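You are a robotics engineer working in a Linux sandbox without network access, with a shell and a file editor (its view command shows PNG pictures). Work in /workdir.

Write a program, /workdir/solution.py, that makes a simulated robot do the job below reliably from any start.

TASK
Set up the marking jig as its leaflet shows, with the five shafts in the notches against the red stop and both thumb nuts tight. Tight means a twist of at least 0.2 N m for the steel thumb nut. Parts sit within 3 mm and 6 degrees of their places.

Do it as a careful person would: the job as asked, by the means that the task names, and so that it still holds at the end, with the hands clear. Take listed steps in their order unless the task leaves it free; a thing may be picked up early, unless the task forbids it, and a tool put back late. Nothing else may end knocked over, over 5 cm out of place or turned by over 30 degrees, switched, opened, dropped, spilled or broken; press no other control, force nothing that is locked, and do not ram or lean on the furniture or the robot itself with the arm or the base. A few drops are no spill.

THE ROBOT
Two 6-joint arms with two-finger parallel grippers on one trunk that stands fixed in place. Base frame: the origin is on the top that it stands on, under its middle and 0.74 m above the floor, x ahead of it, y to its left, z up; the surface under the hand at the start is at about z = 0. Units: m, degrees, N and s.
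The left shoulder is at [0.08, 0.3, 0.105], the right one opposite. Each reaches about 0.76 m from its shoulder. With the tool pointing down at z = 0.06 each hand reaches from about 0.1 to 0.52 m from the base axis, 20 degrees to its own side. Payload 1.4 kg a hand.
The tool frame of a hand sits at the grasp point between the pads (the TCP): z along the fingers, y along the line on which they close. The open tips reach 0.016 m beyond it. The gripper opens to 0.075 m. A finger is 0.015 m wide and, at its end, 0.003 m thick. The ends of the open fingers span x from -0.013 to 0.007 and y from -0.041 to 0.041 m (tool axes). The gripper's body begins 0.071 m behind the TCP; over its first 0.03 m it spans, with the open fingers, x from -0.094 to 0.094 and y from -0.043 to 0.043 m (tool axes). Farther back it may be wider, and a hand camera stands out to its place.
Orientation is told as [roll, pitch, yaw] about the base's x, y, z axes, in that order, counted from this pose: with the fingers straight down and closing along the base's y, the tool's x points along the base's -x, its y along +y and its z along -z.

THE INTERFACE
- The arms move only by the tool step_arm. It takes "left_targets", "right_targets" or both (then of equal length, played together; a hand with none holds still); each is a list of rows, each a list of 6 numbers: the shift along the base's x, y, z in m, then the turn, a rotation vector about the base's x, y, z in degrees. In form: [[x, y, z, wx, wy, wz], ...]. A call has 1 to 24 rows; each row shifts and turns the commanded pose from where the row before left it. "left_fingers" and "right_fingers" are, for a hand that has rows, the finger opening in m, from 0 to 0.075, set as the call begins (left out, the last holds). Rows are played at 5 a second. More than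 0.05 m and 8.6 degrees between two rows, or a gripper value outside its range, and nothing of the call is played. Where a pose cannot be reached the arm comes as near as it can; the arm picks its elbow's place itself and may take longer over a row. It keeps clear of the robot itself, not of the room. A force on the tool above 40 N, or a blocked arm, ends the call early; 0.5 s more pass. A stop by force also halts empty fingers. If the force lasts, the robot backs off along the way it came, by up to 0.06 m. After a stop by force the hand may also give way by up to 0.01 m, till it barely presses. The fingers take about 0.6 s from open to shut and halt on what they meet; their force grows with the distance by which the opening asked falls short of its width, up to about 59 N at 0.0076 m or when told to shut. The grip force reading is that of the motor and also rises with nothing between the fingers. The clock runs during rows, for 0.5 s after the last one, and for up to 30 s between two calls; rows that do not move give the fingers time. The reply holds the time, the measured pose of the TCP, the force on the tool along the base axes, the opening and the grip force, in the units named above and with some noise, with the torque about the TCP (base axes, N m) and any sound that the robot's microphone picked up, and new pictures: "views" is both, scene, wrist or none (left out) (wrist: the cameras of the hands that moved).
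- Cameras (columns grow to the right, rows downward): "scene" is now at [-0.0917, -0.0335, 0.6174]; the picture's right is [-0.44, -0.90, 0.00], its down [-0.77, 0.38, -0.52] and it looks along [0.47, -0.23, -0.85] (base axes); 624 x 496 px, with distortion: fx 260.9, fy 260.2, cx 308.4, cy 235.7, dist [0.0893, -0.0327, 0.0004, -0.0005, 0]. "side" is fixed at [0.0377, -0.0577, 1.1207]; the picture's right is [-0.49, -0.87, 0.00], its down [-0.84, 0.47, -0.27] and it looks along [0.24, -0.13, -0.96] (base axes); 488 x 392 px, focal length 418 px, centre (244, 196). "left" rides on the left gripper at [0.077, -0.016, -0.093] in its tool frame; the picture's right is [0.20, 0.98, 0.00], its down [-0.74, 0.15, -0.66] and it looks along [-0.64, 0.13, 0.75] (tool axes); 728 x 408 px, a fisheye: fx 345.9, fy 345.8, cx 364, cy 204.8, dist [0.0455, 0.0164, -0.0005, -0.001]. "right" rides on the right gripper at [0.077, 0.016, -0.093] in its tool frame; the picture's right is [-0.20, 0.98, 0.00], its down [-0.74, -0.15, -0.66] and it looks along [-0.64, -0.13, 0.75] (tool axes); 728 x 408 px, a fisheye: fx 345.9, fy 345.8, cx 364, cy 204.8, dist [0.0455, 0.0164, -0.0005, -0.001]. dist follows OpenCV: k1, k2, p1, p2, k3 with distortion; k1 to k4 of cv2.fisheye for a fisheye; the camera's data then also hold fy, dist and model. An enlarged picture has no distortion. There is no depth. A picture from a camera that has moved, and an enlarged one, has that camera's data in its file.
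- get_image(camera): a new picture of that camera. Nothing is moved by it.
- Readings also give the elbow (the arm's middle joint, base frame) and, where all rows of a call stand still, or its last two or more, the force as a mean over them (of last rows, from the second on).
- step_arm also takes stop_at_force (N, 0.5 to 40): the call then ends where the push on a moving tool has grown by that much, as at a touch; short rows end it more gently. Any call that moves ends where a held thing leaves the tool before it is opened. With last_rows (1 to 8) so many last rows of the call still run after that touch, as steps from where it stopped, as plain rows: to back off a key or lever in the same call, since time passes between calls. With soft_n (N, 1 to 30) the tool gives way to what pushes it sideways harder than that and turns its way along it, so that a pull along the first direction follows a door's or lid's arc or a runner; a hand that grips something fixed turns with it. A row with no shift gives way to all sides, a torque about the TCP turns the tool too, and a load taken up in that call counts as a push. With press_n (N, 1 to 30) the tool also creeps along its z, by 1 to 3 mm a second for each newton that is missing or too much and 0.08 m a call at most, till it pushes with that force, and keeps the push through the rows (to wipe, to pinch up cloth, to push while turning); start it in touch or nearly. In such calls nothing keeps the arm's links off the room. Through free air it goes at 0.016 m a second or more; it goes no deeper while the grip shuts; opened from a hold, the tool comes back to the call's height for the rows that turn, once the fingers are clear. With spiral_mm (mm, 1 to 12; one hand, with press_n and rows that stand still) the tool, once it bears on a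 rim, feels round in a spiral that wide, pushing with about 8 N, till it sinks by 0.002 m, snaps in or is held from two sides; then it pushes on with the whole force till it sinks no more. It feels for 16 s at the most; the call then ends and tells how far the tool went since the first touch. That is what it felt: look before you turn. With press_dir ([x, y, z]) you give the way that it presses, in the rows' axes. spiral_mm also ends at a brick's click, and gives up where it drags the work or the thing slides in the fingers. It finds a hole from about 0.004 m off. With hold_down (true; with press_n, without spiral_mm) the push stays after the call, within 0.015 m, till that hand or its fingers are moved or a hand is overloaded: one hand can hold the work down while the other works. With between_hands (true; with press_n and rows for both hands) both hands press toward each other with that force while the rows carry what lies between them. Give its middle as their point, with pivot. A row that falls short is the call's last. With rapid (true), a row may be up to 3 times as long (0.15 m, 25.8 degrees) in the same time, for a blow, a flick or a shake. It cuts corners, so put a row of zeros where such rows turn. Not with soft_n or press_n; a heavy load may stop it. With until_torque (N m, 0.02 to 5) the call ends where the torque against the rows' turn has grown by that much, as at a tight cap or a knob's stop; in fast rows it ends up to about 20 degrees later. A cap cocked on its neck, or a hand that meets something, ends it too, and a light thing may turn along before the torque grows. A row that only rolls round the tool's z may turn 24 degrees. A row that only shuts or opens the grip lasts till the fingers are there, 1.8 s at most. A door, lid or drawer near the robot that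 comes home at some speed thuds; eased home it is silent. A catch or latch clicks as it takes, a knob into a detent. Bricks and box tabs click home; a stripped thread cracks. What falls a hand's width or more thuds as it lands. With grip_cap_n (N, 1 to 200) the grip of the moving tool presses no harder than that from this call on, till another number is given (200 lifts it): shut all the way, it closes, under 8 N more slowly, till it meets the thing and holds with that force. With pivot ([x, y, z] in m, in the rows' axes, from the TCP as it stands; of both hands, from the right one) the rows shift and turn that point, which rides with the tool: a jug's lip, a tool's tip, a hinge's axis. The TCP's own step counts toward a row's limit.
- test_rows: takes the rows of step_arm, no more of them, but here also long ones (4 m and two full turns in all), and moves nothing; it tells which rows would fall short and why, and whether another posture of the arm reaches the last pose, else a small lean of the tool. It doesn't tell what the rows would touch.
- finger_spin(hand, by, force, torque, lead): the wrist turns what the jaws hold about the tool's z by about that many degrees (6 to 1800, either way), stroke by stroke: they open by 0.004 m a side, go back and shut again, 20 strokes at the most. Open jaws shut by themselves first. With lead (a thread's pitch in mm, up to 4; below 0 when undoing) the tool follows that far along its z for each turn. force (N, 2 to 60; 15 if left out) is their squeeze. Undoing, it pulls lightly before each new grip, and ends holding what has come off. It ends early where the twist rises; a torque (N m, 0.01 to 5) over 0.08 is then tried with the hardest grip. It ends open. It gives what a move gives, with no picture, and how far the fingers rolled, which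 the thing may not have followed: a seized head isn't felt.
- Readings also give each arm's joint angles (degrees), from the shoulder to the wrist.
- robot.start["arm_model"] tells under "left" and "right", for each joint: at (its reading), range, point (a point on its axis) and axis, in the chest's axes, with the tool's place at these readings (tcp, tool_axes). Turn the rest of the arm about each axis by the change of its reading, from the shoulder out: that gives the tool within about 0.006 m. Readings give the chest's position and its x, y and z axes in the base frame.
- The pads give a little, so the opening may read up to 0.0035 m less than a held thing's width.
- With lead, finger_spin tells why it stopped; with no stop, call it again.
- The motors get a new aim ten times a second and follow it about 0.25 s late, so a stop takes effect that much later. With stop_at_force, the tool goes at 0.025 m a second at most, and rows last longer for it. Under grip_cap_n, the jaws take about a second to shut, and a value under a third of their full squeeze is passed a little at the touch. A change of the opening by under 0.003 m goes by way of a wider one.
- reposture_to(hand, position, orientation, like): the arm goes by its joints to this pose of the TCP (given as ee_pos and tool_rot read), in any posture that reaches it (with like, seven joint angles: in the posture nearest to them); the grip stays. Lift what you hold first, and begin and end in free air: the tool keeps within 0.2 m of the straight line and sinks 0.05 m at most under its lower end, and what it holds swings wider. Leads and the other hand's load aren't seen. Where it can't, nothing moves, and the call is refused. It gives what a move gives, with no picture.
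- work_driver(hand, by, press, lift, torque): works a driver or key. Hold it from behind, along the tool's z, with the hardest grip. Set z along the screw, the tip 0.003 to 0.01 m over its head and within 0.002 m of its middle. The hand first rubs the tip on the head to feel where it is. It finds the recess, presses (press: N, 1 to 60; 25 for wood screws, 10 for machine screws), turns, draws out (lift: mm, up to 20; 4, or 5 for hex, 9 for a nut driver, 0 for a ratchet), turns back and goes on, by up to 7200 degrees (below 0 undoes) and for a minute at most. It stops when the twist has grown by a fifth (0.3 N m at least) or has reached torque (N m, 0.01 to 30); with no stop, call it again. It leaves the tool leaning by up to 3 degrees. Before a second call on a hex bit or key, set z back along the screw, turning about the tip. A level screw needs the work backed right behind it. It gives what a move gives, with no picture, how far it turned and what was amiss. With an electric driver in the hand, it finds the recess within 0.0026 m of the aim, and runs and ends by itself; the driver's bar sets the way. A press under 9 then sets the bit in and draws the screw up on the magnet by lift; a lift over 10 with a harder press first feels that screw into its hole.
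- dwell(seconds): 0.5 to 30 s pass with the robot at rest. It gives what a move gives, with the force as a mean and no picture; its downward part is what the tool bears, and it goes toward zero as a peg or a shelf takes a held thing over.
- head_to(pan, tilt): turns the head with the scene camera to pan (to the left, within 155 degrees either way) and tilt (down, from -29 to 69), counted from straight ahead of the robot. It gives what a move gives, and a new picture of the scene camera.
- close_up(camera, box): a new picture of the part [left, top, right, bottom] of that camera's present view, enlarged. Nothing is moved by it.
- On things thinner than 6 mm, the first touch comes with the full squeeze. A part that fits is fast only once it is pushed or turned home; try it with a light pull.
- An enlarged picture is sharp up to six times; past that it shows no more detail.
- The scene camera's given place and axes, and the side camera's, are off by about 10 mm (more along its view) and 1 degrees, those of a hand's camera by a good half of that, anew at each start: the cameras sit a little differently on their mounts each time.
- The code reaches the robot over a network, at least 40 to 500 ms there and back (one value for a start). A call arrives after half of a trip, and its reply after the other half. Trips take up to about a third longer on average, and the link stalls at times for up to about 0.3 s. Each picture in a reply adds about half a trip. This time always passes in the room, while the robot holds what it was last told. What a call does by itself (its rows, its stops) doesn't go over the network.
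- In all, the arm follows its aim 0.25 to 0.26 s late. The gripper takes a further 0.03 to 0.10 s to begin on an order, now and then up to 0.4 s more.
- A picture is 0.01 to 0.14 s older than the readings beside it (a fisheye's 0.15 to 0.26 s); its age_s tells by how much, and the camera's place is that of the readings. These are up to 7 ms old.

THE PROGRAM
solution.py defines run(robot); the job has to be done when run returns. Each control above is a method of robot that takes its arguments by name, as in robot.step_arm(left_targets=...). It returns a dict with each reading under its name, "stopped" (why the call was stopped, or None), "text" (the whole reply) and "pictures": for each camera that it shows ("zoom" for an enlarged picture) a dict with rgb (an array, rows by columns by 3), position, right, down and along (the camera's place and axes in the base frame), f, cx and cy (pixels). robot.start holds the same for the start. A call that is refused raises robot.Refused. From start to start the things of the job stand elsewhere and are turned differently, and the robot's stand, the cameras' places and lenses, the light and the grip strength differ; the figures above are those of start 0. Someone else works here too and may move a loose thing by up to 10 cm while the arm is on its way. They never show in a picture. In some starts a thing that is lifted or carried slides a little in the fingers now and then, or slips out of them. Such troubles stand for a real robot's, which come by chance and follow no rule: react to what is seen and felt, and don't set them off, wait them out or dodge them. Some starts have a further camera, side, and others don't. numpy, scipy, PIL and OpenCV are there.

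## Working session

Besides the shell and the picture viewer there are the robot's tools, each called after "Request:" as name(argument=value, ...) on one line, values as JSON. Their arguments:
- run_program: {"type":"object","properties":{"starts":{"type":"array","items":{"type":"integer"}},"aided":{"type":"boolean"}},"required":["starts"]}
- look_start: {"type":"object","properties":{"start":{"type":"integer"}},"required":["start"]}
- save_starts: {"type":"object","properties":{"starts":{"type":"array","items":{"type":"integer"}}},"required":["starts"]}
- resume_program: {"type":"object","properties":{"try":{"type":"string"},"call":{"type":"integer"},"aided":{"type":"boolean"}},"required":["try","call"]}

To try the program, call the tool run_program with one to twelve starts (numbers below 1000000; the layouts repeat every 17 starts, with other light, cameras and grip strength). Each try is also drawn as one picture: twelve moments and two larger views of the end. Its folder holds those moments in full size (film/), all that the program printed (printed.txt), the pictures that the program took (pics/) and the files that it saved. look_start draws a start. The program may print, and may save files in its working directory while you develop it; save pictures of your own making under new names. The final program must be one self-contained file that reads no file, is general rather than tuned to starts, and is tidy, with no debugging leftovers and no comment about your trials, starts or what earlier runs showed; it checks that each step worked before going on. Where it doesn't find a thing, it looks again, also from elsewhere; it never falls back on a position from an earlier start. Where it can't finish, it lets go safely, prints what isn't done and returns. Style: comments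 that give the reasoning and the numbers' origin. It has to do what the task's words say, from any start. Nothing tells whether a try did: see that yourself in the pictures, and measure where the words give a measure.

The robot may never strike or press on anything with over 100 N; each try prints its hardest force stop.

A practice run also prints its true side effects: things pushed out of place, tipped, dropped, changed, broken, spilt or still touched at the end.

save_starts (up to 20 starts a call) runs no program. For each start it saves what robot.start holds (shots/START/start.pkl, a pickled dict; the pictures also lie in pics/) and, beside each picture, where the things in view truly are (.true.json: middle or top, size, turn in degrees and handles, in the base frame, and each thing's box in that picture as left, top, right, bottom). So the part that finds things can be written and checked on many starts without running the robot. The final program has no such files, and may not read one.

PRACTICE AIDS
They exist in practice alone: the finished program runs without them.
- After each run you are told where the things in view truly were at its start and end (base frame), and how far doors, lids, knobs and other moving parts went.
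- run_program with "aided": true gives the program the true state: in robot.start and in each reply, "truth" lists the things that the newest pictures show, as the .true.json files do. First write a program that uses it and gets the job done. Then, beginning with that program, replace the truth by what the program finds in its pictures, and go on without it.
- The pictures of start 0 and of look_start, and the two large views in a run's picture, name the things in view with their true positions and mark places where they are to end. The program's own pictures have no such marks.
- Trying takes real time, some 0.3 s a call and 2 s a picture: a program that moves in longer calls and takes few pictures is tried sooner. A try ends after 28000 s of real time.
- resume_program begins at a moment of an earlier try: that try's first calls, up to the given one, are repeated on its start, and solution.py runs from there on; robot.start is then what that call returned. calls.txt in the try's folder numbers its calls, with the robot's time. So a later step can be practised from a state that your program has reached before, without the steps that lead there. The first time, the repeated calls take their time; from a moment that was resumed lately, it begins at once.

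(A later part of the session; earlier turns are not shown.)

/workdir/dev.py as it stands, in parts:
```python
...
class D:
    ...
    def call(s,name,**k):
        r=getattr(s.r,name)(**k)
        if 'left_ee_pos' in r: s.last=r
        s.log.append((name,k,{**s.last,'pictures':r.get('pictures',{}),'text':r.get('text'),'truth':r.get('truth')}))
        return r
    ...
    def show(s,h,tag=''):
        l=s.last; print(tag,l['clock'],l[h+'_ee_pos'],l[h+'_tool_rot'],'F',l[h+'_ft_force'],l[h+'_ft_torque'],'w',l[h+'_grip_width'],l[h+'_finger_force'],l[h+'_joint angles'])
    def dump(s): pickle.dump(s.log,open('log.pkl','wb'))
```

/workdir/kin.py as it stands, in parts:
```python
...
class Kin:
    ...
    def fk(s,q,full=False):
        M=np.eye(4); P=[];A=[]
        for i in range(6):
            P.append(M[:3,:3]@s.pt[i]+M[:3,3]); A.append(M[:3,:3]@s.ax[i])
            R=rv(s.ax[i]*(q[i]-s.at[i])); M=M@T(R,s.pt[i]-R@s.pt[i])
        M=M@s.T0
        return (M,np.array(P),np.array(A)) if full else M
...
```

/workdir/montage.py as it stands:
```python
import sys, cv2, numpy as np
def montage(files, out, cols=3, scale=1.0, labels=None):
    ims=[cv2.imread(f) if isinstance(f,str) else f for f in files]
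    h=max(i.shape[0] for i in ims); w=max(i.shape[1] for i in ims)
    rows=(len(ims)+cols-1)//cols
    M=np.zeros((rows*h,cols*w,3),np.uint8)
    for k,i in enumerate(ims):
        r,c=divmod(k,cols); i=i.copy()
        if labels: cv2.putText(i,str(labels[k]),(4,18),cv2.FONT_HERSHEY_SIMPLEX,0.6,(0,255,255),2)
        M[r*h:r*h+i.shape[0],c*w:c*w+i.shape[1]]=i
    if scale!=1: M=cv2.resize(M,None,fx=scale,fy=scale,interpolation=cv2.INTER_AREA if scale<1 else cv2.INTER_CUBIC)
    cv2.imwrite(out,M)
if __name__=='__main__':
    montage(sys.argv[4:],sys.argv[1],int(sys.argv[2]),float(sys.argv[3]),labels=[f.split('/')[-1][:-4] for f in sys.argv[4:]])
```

```bash
cd /workdir; p=runs/003_start0/pics; python3 montage.py v/a.png 3 0.9 $p/0{46,48,49,51,53,54,55,57,58,59,61}_right.png;  python3 montage.py v/b.png 3 0.9 $p/065_scene.png $p/06{6,7}_zoom.png $p/0{68,70,72,73}_right.png $p/07{4,5}_zoom.png; cat $p/07{4,5}_zoom.json
```

```text
{"position": [0.2197, -0.0873, 0.2245], "right": [0.1987, 0.9801, 0.0096], "down": [0.7405, -0.1565, 0.6535], "along": [0.642, -0.1227, -0.7568], "f": 1207.0, "cx": 363.9, "cy": 344.5, "age_s": 0.174}{"position": [0.2197, -0.0873, 0.2245], "right": [0.1987, 0.9801, 0.0096], "down": [0.7405, -0.1565, 0.6536], "along": [0.6421, -0.1227, -0.7568], "f": 202.8, "cx": 363.9, "cy": 364.9, "age_s": 0.171}
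```

View /workdir/v/a.png

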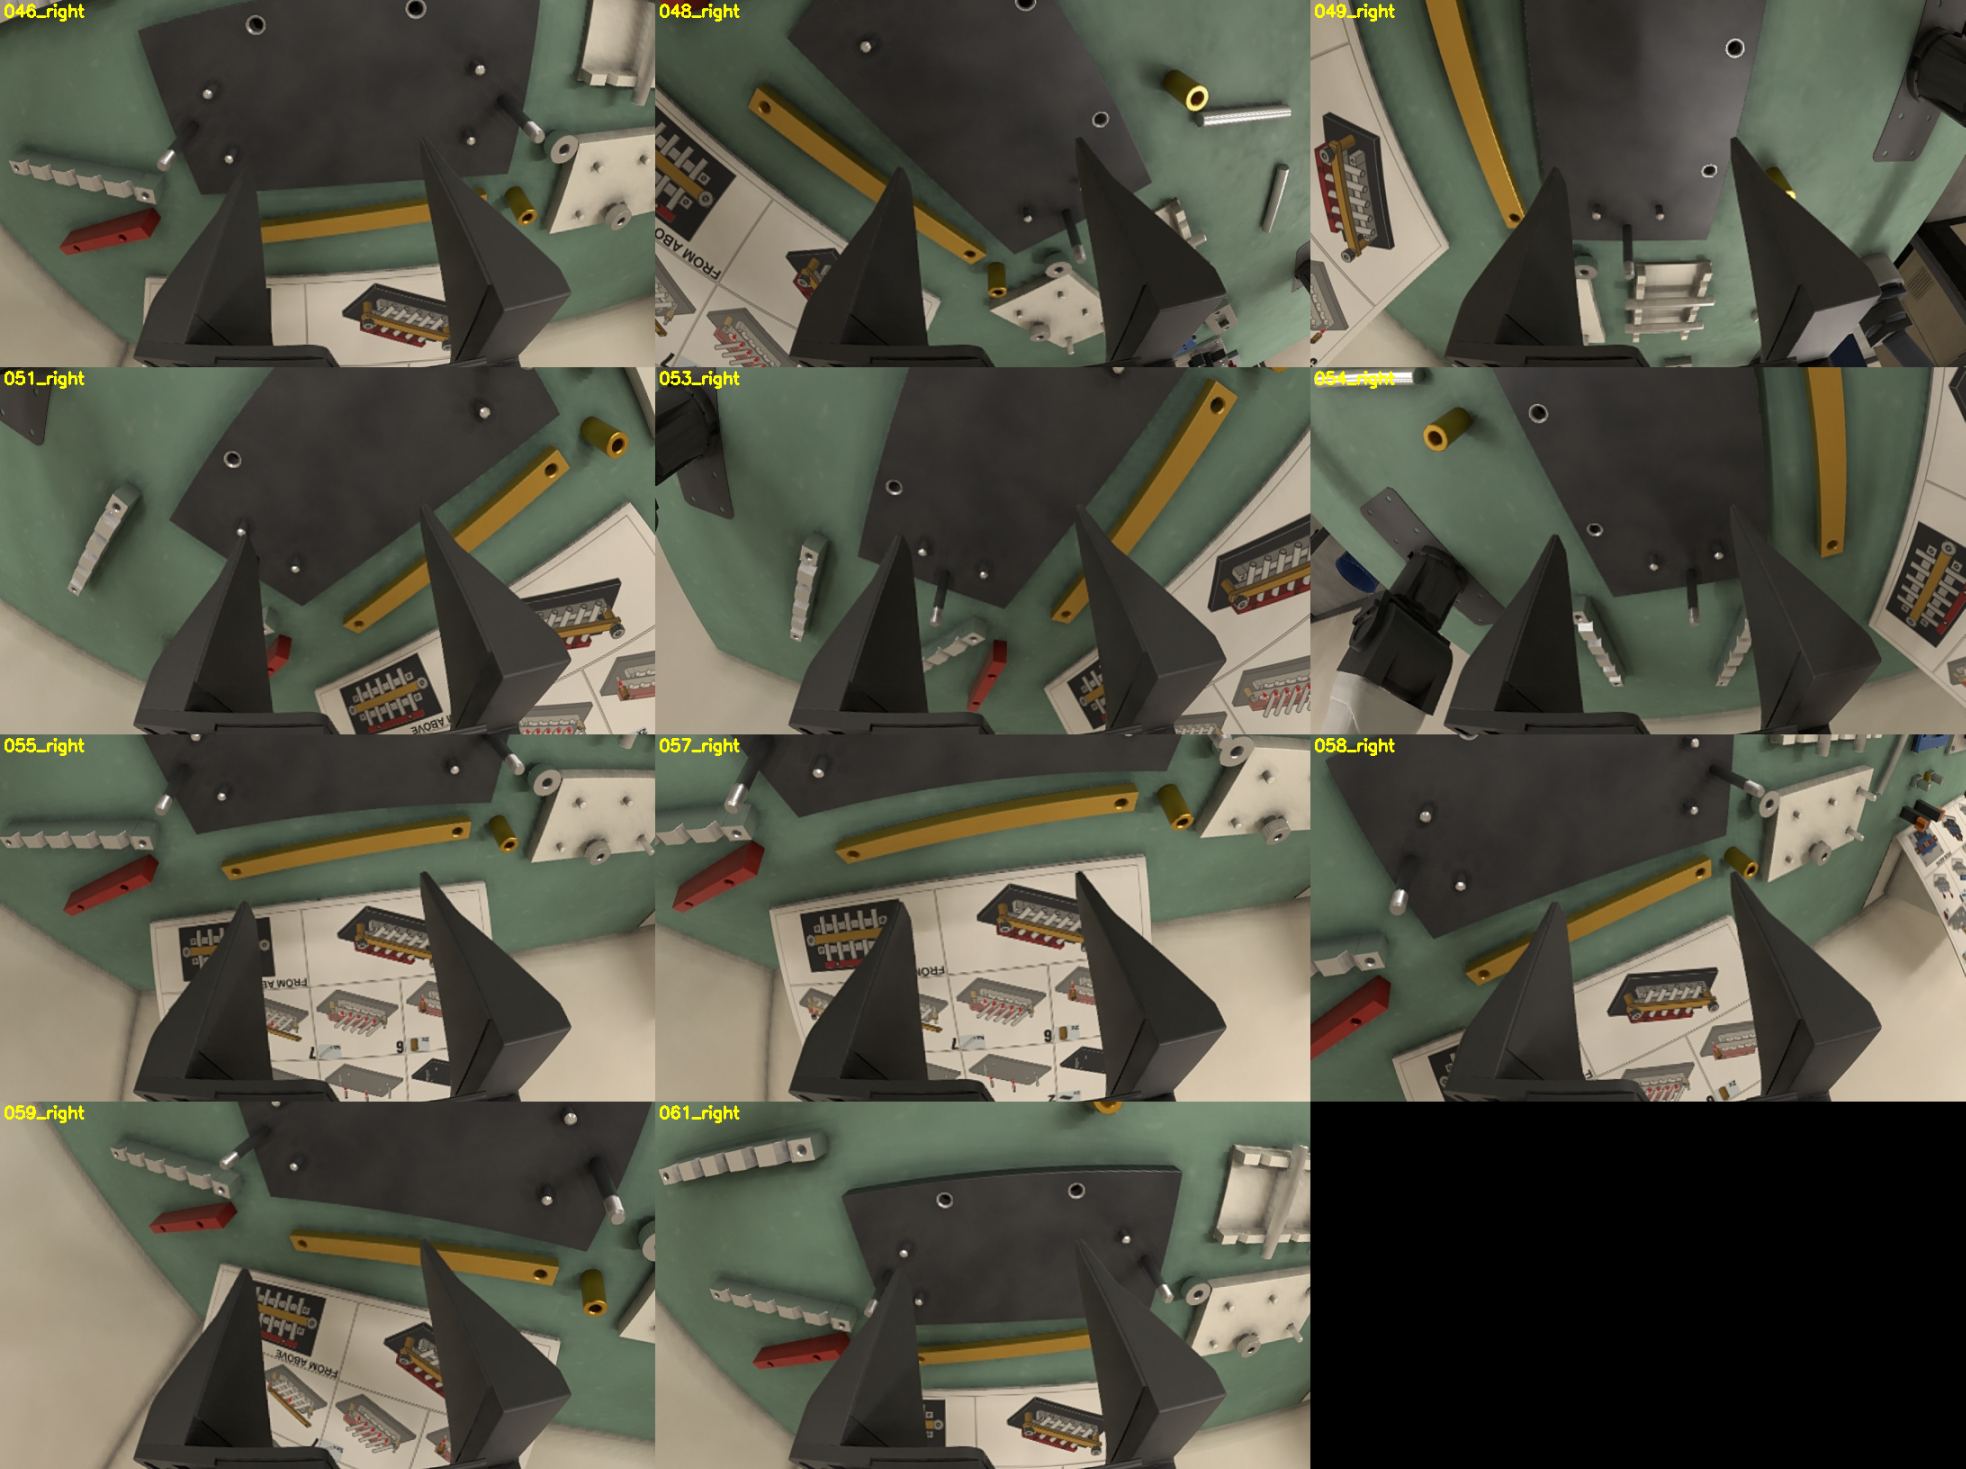

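View /workdir/v/b.png

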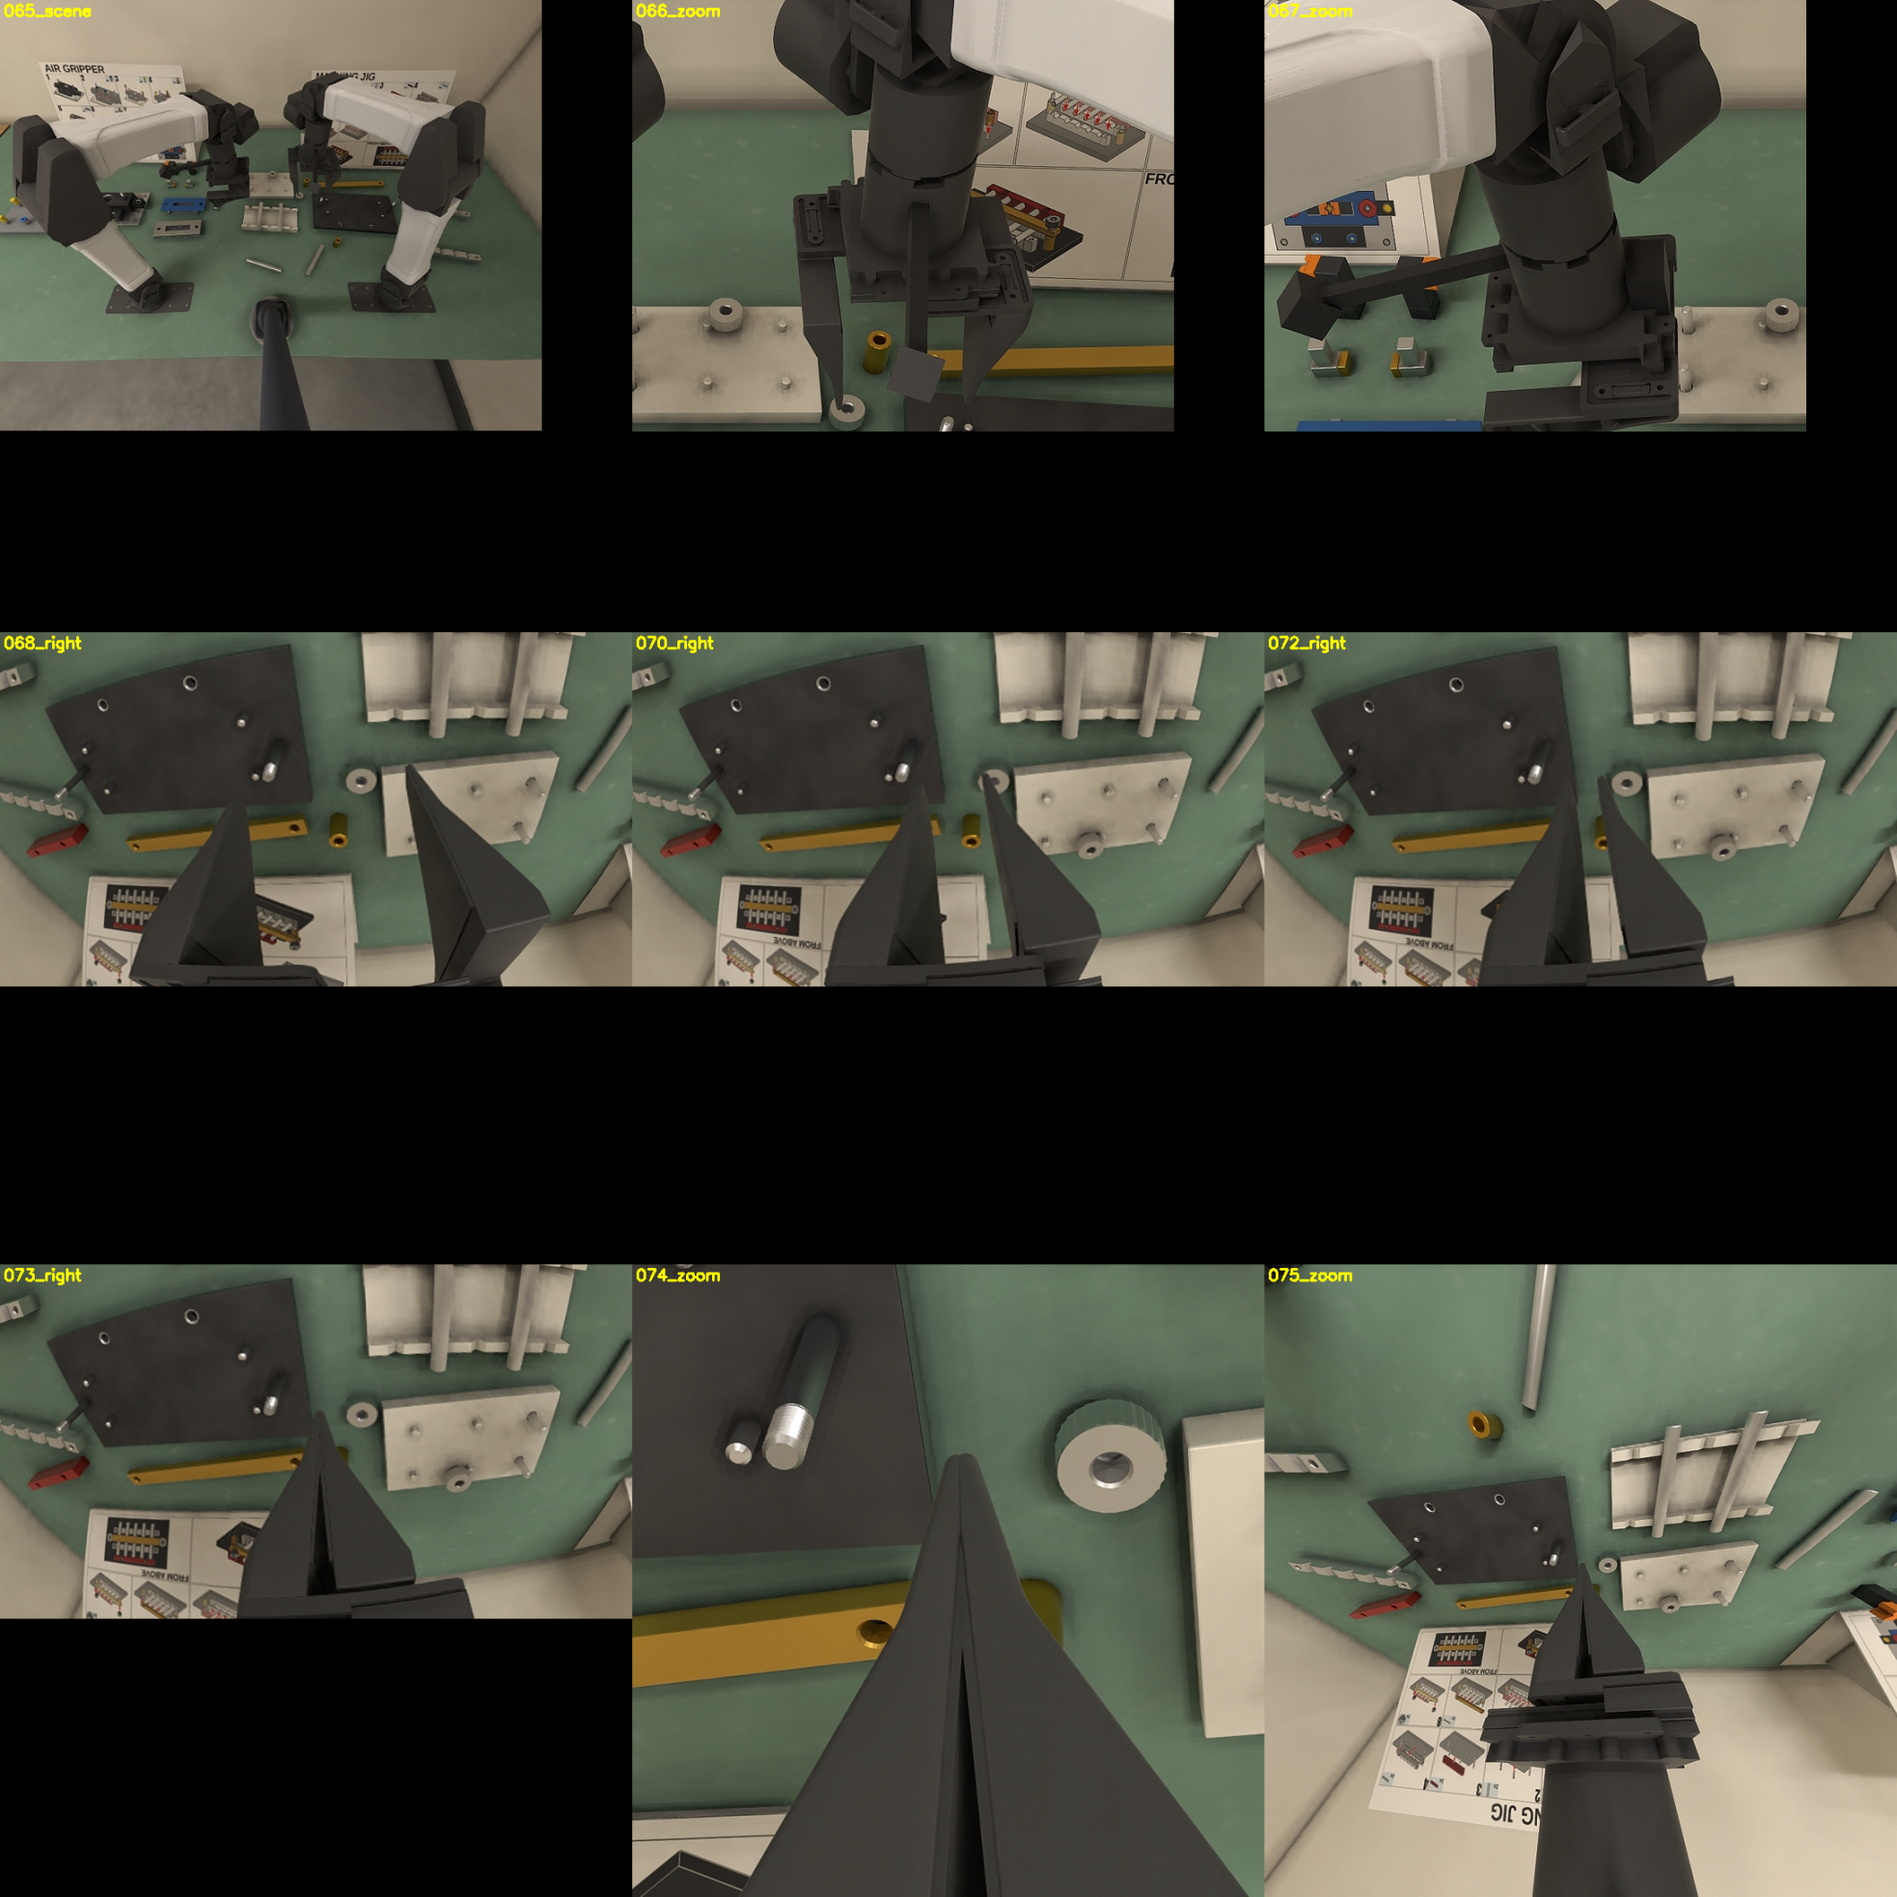

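```bash
cd /workdir; cat >> dev.py <<'E'
def qof(d,h): return np.radians(d.last[h+'_joint angles'])[J]
def jrows(k,q0,q1,v=0.045,wv=8):
    n=2
    while True:
        Ms=[k.fk(q0+(q1-q0)*t) for t in np.linspace(0,1,n+1)]
        rows=[np.r_[b[:3,3]-a[:3,3],np.degrees(Rot.from_matrix(b[:3,:3]@a[:3,:3].T).as_rotvec())] for a,b in zip(Ms,Ms[1:])]
        if max(max(np.linalg.norm(r[:3])/v,np.linalg.norm(r[3:])/wv) for r in rows)<=1: return [list(map(float,r)) for r in rows]
        n+=1
def jmove(d,goals,**kw):
    rows={h:jrows(d.kin[h],qof(d,h),np.radians(q)) for h,q in goals.items()}
    n=max(map(len,rows.values()))+1
    rows={h:r+[[0.]*6]*(n-len(r)) for h,r in rows.items()}
    for i in range(0,n,24):
        r=d.call('step_arm',**{h+'_targets':x[i:i+24] for h,x in rows.items()},**kw)
        if r['stopped']: print('STOP',r['stopped']); break
    return r
E
cat > solution.py <<'E'
import sys; sys.path.insert(0,'/workdir')
from dev import *
def run(robot):
    d=D(robot); t=time.time(); print('t0',t)
    jmove(d,{h:[0,-20,110,60,90,0] for h in ('left','right')}); d.show('right'); d.show('left')
    jmove(d,{h:[0,-65,100,10,90,0] for h in ('left','right')}); d.show('right'); d.show('left')
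    print(time.time()-t)
    r=d.call('head_to',pan=0,tilt=60); p=r['pictures']['scene']; print({k:v for k,v in p.items() if k!='rgb'})
    R=np.array([p['right'],p['down'],p['along']]).T
    for y in (-0.56,-0.28,0,0.28):
        for x in (0.13,0.42):
            P=np.array([[x+a,y+b+0.05,0] for a in(-.165,.165) for b in (-.17,.17)])
            uv=cv2.projectPoints((P-p['position'])@R,np.zeros(3),np.zeros(3),np.array([[p['f'],0,p['cx']],[0,p['fy'],p['cy']],[0,0,1.]]),np.array(p['dist']))[0][:,0]
            lo=np.maximum(uv.min(0),0); hi=np.minimum(uv.max(0),[624,496])
            r=d.call('close_up',camera='scene',box=[int(v) for v in (*lo,*hi)]); print(x,y,lo,hi,r['text'])
    print(time.time()-t)
    d.dump()
E
```

```text
(no output)
```

Request:
run_program(starts=[0,18,2,3])

```text
start 0: the program ran to its end; ended at 8 s after 11 calls; force stops 0; side effects: none; picture: runs/004_start0/film.png
truly, at the start (base frame, m): jig plate middle [0.31, -0.259, 0.033], turned 85.0 degrees; locating dowel middle [0.392, 0.063, 0.021], turned -90.0 degrees; brass sleeve middle [0.2, -0.19, 0.016], turned -47.0 degrees; notched rail middle [0.176, -0.466, 0.011], turned -101.0 degrees; locating dowel middle [0.448, 0.063, 0.021], turned -90.0 degrees; brass sleeve middle [0.423, -0.124, 0.016], turned 50.0 degrees; notched rail middle [0.325, -0.51, 0.011], turned -111.0 degrees; red stop middle [0.402, -0.536, 0.014], turned -83.0 degrees; clamp bar middle [0.422, -0.271, 0.006], turned -88.0 degrees; steel shaft middle [0.369, 0.157, 0.006], turned 67.0 degrees; steel shaft middle [0.286, 0.032, 0.02], turned -94.0 degrees; steel shaft middle [0.136, 0.019, 0.006], turned -18.0 degrees; steel shaft middle [0.282, -0.032, 0.02], turned -94.0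 degrees; steel shaft middle [0.153, -0.124, 0.006], turned 58.0 degrees; steel thumb nut middle [0.368, -0.097, 0.01], turned 133.0 degrees; steel thumb nut middle [0.451, -0.009, 0.024], turned 157.0 degrees
truly, at the end (base frame, m): jig plate middle [0.31, -0.259, 0.033], turned 85.0 degrees; locating dowel middle [0.392, 0.063, 0.021], turned -90.0 degrees; brass sleeve middle [0.2, -0.19, 0.016], turned -47.0 degrees; notched rail middle [0.176, -0.466, 0.011], turned -101.0 degrees; locating dowel middle [0.448, 0.063, 0.021], turned -90.0 degrees; brass sleeve middle [0.423, -0.124, 0.016], turned 50.0 degrees; notched rail middle [0.325, -0.51, 0.011], turned -111.0 degrees; red stop middle [0.402, -0.536, 0.014], turned -83.0 degrees; clamp bar middle [0.422, -0.271, 0.006], turned -88.0 degrees; steel shaft middle [0.369, 0.157, 0.006], turned 67.0 degrees; steel shaft middle [0.286, 0.032, 0.02], turned -94.0 degrees; steel shaft middle [0.136, 0.019, 0.006], turned -18.0 degrees; steel shaft middle [0.282, -0.032, 0.02], turned -94.0 degrees; steel shaft middle [0.153, -0.124, 0.006], turned 58.0 degrees; steel thumb nut middle [0.368, -0.097, 0.01], turned 133.0 degrees; steel thumb nut middle [0.451, -0.009, 0.024], turned 157.0 degrees
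t0 1797949598.2295778
 1.9 [0.3175, -0.2986, 0.1823] [0.1, -29.4, -0.1] F [1.3, 0.5, 1.4] [0.01, 0.03, -0.03] w 0.075 0.0 [0.3, -19.4, 0.0, 109.6, 60.3, 90.1, 0.3]
 1.9 [0.3178, 0.2963, 0.1846] [-0.2, -29.9, -0.2] F [0.4, 0.1, 1.1] [0.02, 0.01, 0.0] w 0.075 0.1 [0.8, -19.5, 0.0, 109.3, 60.4, 90.0, 0.4]
 5.1 [0.21, -0.2985, 0.5436] [178.9, -60.1, -178.5] F [-0.2, -0.4, 1.4] [0.02, 0.12, -0.06] w 0.075 0.1 [-1.1, -58.5, 0.0, 101.9, 16.7, 88.8, 1.3]
 5.1 [0.2336, 0.3008, 0.5233] [-178.4, -65.5, 178.5] F [0.4, 0.6, 0.3] [0.02, -0.01, -0.08] w 0.075 0.0 [-9.3, -56.3, 0.0, 102.8, 18.8, 81.7, 4.5]
3.6927642822265625
{'position': array([-0.0859,  0.    ,  0.6154]), 'right': array([ 7.e-04, -1.e+00,  0.e+00]), 'down': array([-8.666e-01, -6.000e-04, -4.991e-01]), 'along': array([ 4.991e-01,  3.000e-04, -8.666e-01]), 'f': 260.9, 'cx': 308.4, 'cy': 235.7, 'fy': 260.2, 'dist': array([ 0.0893, -0.0327,  0.0004, -0.0005,  0.    ]), 'model': 'radial', 'age_s': 0.048}
0.13 -0.56 [433.28324351 227.25940832] [624.         365.52920815] 3.52 times; it has an f, cx and cy of its own
0.42 -0.56 [412.73366398 149.89664203] [574.26570372 240.52785316] 4.14 times; it has an f, cx and cy of its own
0.13 -0.28 [330.14777338 227.37101748] [504.04810478 364.25621814] 3.68 times; it has an f, cx and cy of its own
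0.42 -0.28 [326.71670148 151.62270296] [460.53112571 240.26964053] 4.78 times; it has an f, cx and cy of its own
0.13 0 [202.59157576 227.34212705] [365.64035936 361.80491394] 3.76 times; it has an f, cx and cy of its own
0.42 0 [226.17509787 152.35379112] [353.10256591 240.07655416] 4.95 times; it has an f, cx and cy of its own
0.13 0.28 [ 61.23874345 227.09189075] [250.52666596 365.27366228] 3.50 times; it has an f, cx and cy of its own
0.42 0.28 [116.0752782  150.77688096] [259.90186667 240.13488367] 4.57 times; it has an f, cx and cy of its own
14.245116472244263

start 18: the program ran to its end; ended at 9 s after 11 calls; force stops 0; side effects: none; picture: runs/004_start18/film.png
truly, at the start (base frame, m): jig plate middle [0.383, -0.01, 0.033], turned 179.0 degrees; locating dowel middle [0.394, 0.365, 0.021], turned -87.0 degrees; brass sleeve middle [0.349, 0.131, 0.016], turned -150.0 degrees; notched rail middle [0.07, -0.155, 0.011], turned 165.0 degrees; locating dowel middle [0.449, 0.367, 0.021], turned -87.0 degrees; brass sleeve middle [0.517, 0.293, 0.016], turned 12.0 degrees; notched rail middle [0.305, -0.206, 0.011], turned 50.0 degrees; red stop middle [0.49, -0.185, 0.014], turned -84.0 degrees; clamp bar middle [0.183, 0.054, 0.006], turned -108.0 degrees; steel shaft middle [0.303, 0.361, 0.02], turned -100.0 degrees; steel shaft middle [0.294, 0.446, 0.006], turned -20.0 degrees; steel shaft middle [0.291, 0.298, 0.02], turned -100.0 degrees; steel shaft middle [0.286, 0.267, 0.02], turned -100.0 degrees; steel shaft middle [0.159, 0.246, 0.006], turned -171.0 degrees; steel thumb nut middle [0.324, 0.191, 0.01], turned -178.0 degrees; steel thumb nut middle [0.448, 0.181, 0.01], turned 167.0 degrees
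truly, at the end (base frame, m): jig plate middle [0.383, -0.01, 0.033], turned 179.0 degrees; locating dowel middle [0.394, 0.365, 0.021], turned -87.0 degrees; brass sleeve middle [0.349, 0.131, 0.016], turned -150.0 degrees; notched rail middle [0.07, -0.155, 0.011], turned 165.0 degrees; locating dowel middle [0.449, 0.367, 0.021], turned -87.0 degrees; brass sleeve middle [0.517, 0.293, 0.016], turned 12.0 degrees; notched rail middle [0.305, -0.206, 0.011], turned 50.0 degrees; red stop middle [0.49, -0.185, 0.014], turned -84.0 degrees; clamp bar middle [0.183, 0.054, 0.006], turned -108.0 degrees; steel shaft middle [0.303, 0.361, 0.02], turned -100.0 degrees; steel shaft middle [0.294, 0.446, 0.006], turned -20.0 degrees; steel shaft middle [0.291, 0.298, 0.02], turned -100.0 degrees; steel shaft middle [0.286, 0.267, 0.02], turned -100.0 degrees; steel shaft middle [0.159, 0.246, 0.006], turned -171.0 degrees; steel thumb nut middle [0.324, 0.191, 0.01], turned -178.0 degrees; steel thumb nut middle [0.448, 0.181, 0.01], turned 167.0 degrees
t0 1797949598.7025867
 1.7 [0.3149, -0.2992, 0.1824] [0.0, -29.6, 0.0] F [0.6, -0.6, 1.2] [0.01, 0.08, -0.06] w 0.0752 0.0 [0.2, -20.0, 0.0, 110.1, 60.4, 90.1, 0.1]
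 1.7 [0.3156, 0.2986, 0.1821] [-0.1, -29.7, 0.0] F [1.8, 1.3, 1.9] [0.0, 0.02, -0.1] w 0.0748 0.0 [0.3, -20.0, 0.0, 110.1, 60.2, 90.0, 0.3]
 4.9 [0.2326, -0.2997, 0.5271] [179.2, -64.9, -178.9] F [-0.5, -0.7, 2.8] [0.01, 0.09, -0.01] w 0.0752 0.0 [-6.3, -56.1, 0.0, 102.4, 18.4, 84.2, 3.1]
 4.9 [0.2339, 0.3034, 0.5253] [-179.0, -65.4, 179.9] F [-0.1, 0.5, -0.7] [0.01, -0.03, 0.09] w 0.0748 0.1 [-10.4, -56.0, 0.0, 102.5, 18.6, 81.5, 4.4]
3.896650552749634
{'position': array([-0.0858, -0.    ,  0.6155]), 'right': array([ 1.e-04, -1.e+00,  0.e+00]), 'down': array([-8.659e-01, -1.000e-04, -5.002e-01]), 'along': array([ 0.5002,  0.    , -0.8659]), 'f': 271.5, 'cx': 308.4, 'cy': 235.7, 'fy': 270.7, 'dist': array([ 0.0893, -0.0327,  0.0004, -0.0005,  0.    ]), 'model': 'radial', 'age_s': 0.029}
0.13 -0.56 [438.24292309 227.21327477] [624.         371.05729998] 3.55 times; it has an f, cx and cy of its own
0.42 -0.56 [416.77782488 146.80600618] [584.90451088 241.00999839] 4.00 times; it has an f, cx and cy of its own
0.13 -0.28 [330.94395847 227.37407232] [512.07377305 369.83455391] 3.55 times; it has an f, cx and cy of its own
0.42 -0.28 [327.32454031 148.63106907] [466.60464374 240.78932987] 4.61 times; it has an f, cx and cy of its own
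0.13 0 [198.18198031 227.45334451] [367.98959271 367.48623837] 3.60 times; it has an f, cx and cy of its own
0.42 0 [222.74238656 149.46407282] [354.83838049 240.66116517] 4.76 times; it has an f, cx and cy of its own
0.13 0.28 [ 50.93490898 227.25836266] [248.0869316  371.19564595] 3.35 times; it has an f, cx and cy of its own
0.42 0.28 [108.12307086 147.86694862] [257.82507878 240.83512189] 4.39 times; it has an f, cx and cy of its own
14.947080135345459

start 2: the program ran to its end; ended at 9 s after 11 calls; force stops 0; side effects: none; picture: runs/004_start2/film.png
truly, at the start (base frame, m): jig plate middle [0.325, -0.14, 0.033], turned -90.0 degrees; locating dowel middle [0.392, 0.163, 0.021], turned -90.0 degrees; brass sleeve middle [0.456, -0.085, 0.016], turned -23.0 degrees; notched rail middle [0.177, -0.208, 0.011], turned 115.0 degrees; locating dowel middle [0.448, 0.163, 0.021], turned -90.0 degrees; brass sleeve middle [0.509, 0.218, 0.016], turned 93.0 degrees; notched rail middle [0.201, -0.474, 0.011], turned 103.0 degrees; red stop middle [0.435, -0.396, 0.014], turned 110.0 degrees; clamp bar middle [0.441, -0.14, 0.006], turned 99.0 degrees; steel shaft middle [0.089, 0.067, 0.006], turned -1.0 degrees; steel shaft middle [0.182, 0.238, 0.006], turned -93.0 degrees; steel shaft middle [0.293, 0.1, 0.02], turned -95.0 degrees; steel shaft middle [0.29, 0.068, 0.02], turned -95.0 degrees; steel shaft middle [0.287, 0.036, 0.02], turned -95.0 degrees; steel thumb nut middle [0.381, 0.039, 0.024], turned 57.0 degrees; steel thumb nut middle [0.488, -0.029, 0.01], turned 55.0 degrees
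truly, at the end (base frame, m): jig plate middle [0.325, -0.14, 0.033], turned -90.0 degrees; locating dowel middle [0.392, 0.163, 0.021], turned -90.0 degrees; brass sleeve middle [0.456, -0.085, 0.016], turned -23.0 degrees; notched rail middle [0.177, -0.208, 0.011], turned 115.0 degrees; locating dowel middle [0.448, 0.163, 0.021], turned -90.0 degrees; brass sleeve middle [0.509, 0.218, 0.016], turned 93.0 degrees; notched rail middle [0.201, -0.474, 0.011], turned 103.0 degrees; red stop middle [0.435, -0.396, 0.014], turned 110.0 degrees; clamp bar middle [0.441, -0.14, 0.006], turned 99.0 degrees; steel shaft middle [0.089, 0.067, 0.006], turned -1.0 degrees; steel shaft middle [0.182, 0.238, 0.006], turned -93.0 degrees; steel shaft middle [0.293, 0.1, 0.02], turned -95.0 degrees; steel shaft middle [0.29, 0.068, 0.02], turned -95.0 degrees; steel shaft middle [0.287, 0.036, 0.02], turned -95.0 degrees; steel thumb nut middle [0.381, 0.039, 0.024], turned 57.0 degrees; steel thumb nut middle [0.488, -0.029, 0.01], turned 55.0 degrees
t0 1797949598.5588133
 1.7 [0.3158, -0.2993, 0.1833] [0.3, -29.8, -0.2] F [3.0, 0.6, 3.4] [-0.02, 0.1, 0.01] w 0.0749 0.0 [0.0, -20.0, 0.0, 109.9, 60.3, 89.8, 0.1]
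 1.7 [0.3175, 0.2995, 0.1842] [0.0, -30.0, -0.1] F [0.8, 0.8, 0.8] [-0.04, 0.02, 0.0] w 0.0751 0.1 [0.1, -19.8, 0.0, 109.6, 60.2, 89.9, -0.1]
 5.1 [0.232, -0.3015, 0.5261] [179.8, -65.2, 179.6] F [1.2, -0.3, -1.8] [0.0, -0.07, -0.08] w 0.0749 0.1 [7.8, -56.1, 0.0, 102.2, 18.9, 97.6, -3.5]
 5.1 [0.2094, 0.3032, 0.5427] [179.3, -60.5, -178.4] F [-0.2, 0.1, 0.1] [0.05, 0.0, 0.02] w 0.0751 0.1 [1.7, -58.6, 0.0, 101.8, 17.3, 92.2, -1.6]
3.5702452659606934
{'position': array([-8.560e-02, -1.000e-04,  6.156e-01]), 'right': array([-0.0017, -1.    ,  0.    ]), 'down': array([-0.8653,  0.0015, -0.5012]), 'along': array([ 0.5012, -0.0009, -0.8653]), 'f': 254.4, 'cx': 308.4, 'cy': 235.7, 'fy': 253.7, 'dist': array([ 0.0893, -0.0327,  0.0004, -0.0005,  0.    ]), 'model': 'radial', 'age_s': 0.028}
0.13 -0.56 [429.72230136 227.74586403] [624.         362.39601128] 3.44 times; it has an f, cx and cy of its own
0.42 -0.56 [409.47813517 152.5344519 ] [566.98473878 240.65480875] 4.27 times; it has an f, cx and cy of its own
0.13 -0.28 [329.24592519 228.05477475] [499.14385085 361.51300594] 3.79 times; it has an f, cx and cy of its own
0.42 -0.28 [325.7382263  154.35163211] [456.29566163 240.65469088] 4.89 times; it has an f, cx and cy of its own
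0.13 0 [204.9154862  228.33168246] [364.17456949 359.92393373] 3.85 times; it has an f, cx and cy of its own
0.42 0 [227.84425848 155.36213312] [351.64993942 240.8594343 ] 5.07 times; it has an f, cx and cy of its own
0.13 0.28 [ 66.68664612 228.46167786] [251.59471206 363.68650508] 3.58 times; it has an f, cx and cy of its own
0.42 0.28 [120.31417044 153.98110474] [260.63329269 241.207115  ] 4.67 times; it has an f, cx and cy of its own
15.40505313873291

start 3: the program ran to its end; ended at 8 s after 11 calls; force stops 0; side effects: none; picture: runs/004_start3/film.png
truly, at the start (base frame, m): jig plate middle [0.325, 0.06, 0.033], turned -90.0 degrees; locating dowel middle [0.406, 0.352, 0.021], turned -90.0 degrees; brass sleeve middle [0.331, 0.217, 0.016], turned 122.0 degrees; notched rail middle [0.198, -0.213, 0.011], turned 46.0 degrees; locating dowel middle [0.462, 0.352, 0.021], turned -90.0 degrees; brass sleeve middle [0.5, 0.428, 0.016], turned 71.0 degrees; notched rail middle [0.305, -0.228, 0.011], turned -87.0 degrees; red stop middle [0.381, -0.224, 0.014], turned -98.0 degrees; clamp bar middle [0.452, -0.012, 0.006], turned -92.0 degrees; steel shaft middle [0.346, 0.347, 0.006], turned -173.0 degrees; steel shaft middle [0.28, 0.337, 0.02], turned -90.0 degrees; steel shaft middle [0.232, 0.305, 0.018], turned 93.0 degrees; steel shaft middle [0.28, 0.273, 0.02], turned -90.0 degrees; steel shaft middle [0.198, 0.071, 0.006], turned -139.0 degrees; steel thumb nut middle [0.389, 0.252, 0.024], turned 170.0 degrees; steel thumb nut middle [0.492, 0.19, 0.011], turned -105.0 degrees
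truly, at the end (base frame, m): jig plate middle [0.325, 0.06, 0.033], turned -90.0 degrees; locating dowel middle [0.406, 0.352, 0.021], turned -90.0 degrees; brass sleeve middle [0.331, 0.217, 0.016], turned 122.0 degrees; notched rail middle [0.198, -0.213, 0.011], turned 46.0 degrees; locating dowel middle [0.462, 0.352, 0.021], turned -90.0 degrees; brass sleeve middle [0.5, 0.428, 0.016], turned 71.0 degrees; notched rail middle [0.305, -0.228, 0.011], turned -87.0 degrees; red stop middle [0.381, -0.224, 0.014], turned -98.0 degrees; clamp bar middle [0.452, -0.012, 0.006], turned -92.0 degrees; steel shaft middle [0.346, 0.347, 0.006], turned -173.0 degrees; steel shaft middle [0.28, 0.337, 0.02], turned -90.0 degrees; steel shaft middle [0.232, 0.305, 0.018], turned 93.0 degrees; steel shaft middle [0.28, 0.273, 0.02], turned -90.0 degrees; steel shaft middle [0.198, 0.071, 0.006], turned -139.0 degrees; steel thumb nut middle [0.389, 0.252, 0.024], turned 170.0 degrees; steel thumb nut middle [0.492, 0.19, 0.011], turned -105.0 degrees
t0 1797949600.6202555
 1.6 [0.3162, -0.2995, 0.1824] [0.3, -29.7, 0.0] F [2.0, 0.1, 3.5] [-0.03, 0.09, 0.01] w 0.0748 0.1 [-0.1, -19.9, 0.0, 109.9, 60.2, 89.7, -0.1]
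 1.6 [0.3183, 0.2987, 0.1849] [0.1, -30.1, -0.3] F [1.1, 0.4, 1.5] [-0.02, 0.02, -0.01] w 0.075 0.0 [0.4, -19.6, 0.0, 109.4, 60.2, 90.1, 0.1]
 5.5 [0.1355, -0.3018, 0.5893] [179.2, -45.1, -180.0] F [0.6, 2.8, 3.7] [0.0, -0.05, 0.06] w 0.0748 0.0 [-0.2, -65.0, 0.0, 100.4, 9.7, 90.6, 0.2]
 5.5 [0.1332, 0.2997, 0.5871] [179.9, -45.5, 179.3] F [-0.7, -2.6, 3.6] [0.09, 0.08, -0.13] w 0.075 0.0 [1.3, -65.4, 0.0, 100.4, 10.5, 90.3, -0.4]
3.746127128601074
{'position': array([-0.0859,  0.    ,  0.6154]), 'right': array([-5.e-04, -1.e+00,  0.e+00]), 'down': array([-8.663e-01,  5.000e-04, -4.994e-01]), 'along': array([ 4.994e-01, -3.000e-04, -8.663e-01]), 'f': 252.5, 'cx': 308.4, 'cy': 235.7, 'fy': 251.8, 'dist': array([ 0.0893, -0.0327,  0.0004, -0.0005,  0.    ]), 'model': 'radial', 'age_s': 0.048}
0.13 -0.56 [429.07199861 227.37154539] [624.         361.03006552] 3.43 times; it has an f, cx and cy of its own
0.42 -0.56 [409.1040734  152.60354611] [565.41849207 240.19550579] 4.30 times; it has an f, cx and cy of its own
0.13 -0.28 [329.28873359 227.59188624] [497.69057771 359.97320162] 3.82 times; it has an f, cx and cy of its own
0.42 -0.28 [325.88925595 154.3502364 ] [455.44179849 240.06465126] 4.93 times; it has an f, cx and cy of its own
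0.13 0 [205.90630941 227.78189397] [363.77950327 358.01464188] 3.85 times; it has an f, cx and cy of its own
0.42 0 [228.64692871 155.21788659] [351.51608276 240.08698746] 5.11 times; it has an f, cx and cy of its own
0.13 0.28 [ 68.94921154 227.6711968 ] [252.21544103 361.56290369] 3.60 times; it has an f, cx and cy of its own
0.42 0.28 [121.99902314 153.76864977] [261.22232847 240.30541173] 4.67 times; it has an f, cx and cy of its own
14.22910475730896
```

```bash
cd /workdir; ls runs; grep t0 runs/*/printed.txt; p=runs/004_start0/pics; ls $p;  python3 montage.py v/a.png 3 1 $(ls $p/*scene.png | tail -1) $p/*zoom.png
```

```text
002_start1
003_start0
004_start0
004_start18
004_start2
004_start3
runs/004_start0/printed.txt:t0 1797949598.2295778
runs/004_start18/printed.txt:t0 1797949598.7025867
runs/004_start2/printed.txt:t0 1797949598.5588133
runs/004_start3/printed.txt:t0 1797949600.6202555
000_left.json
000_left.png
000_right.json
000_right.png
000_scene.json
000_scene.png
000_side.json
000_side.png
004_scene.json
004_scene.png
005_zoom.json
005_zoom.png
006_zoom.json
006_zoom.png
007_zoom.json
007_zoom.png
008_zoom.json
008_zoom.png
009_zoom.json
009_zoom.png
010_zoom.json
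010_zoom.png
011_zoom.json
011_zoom.png
012_zoom.json
012_zoom.png
```

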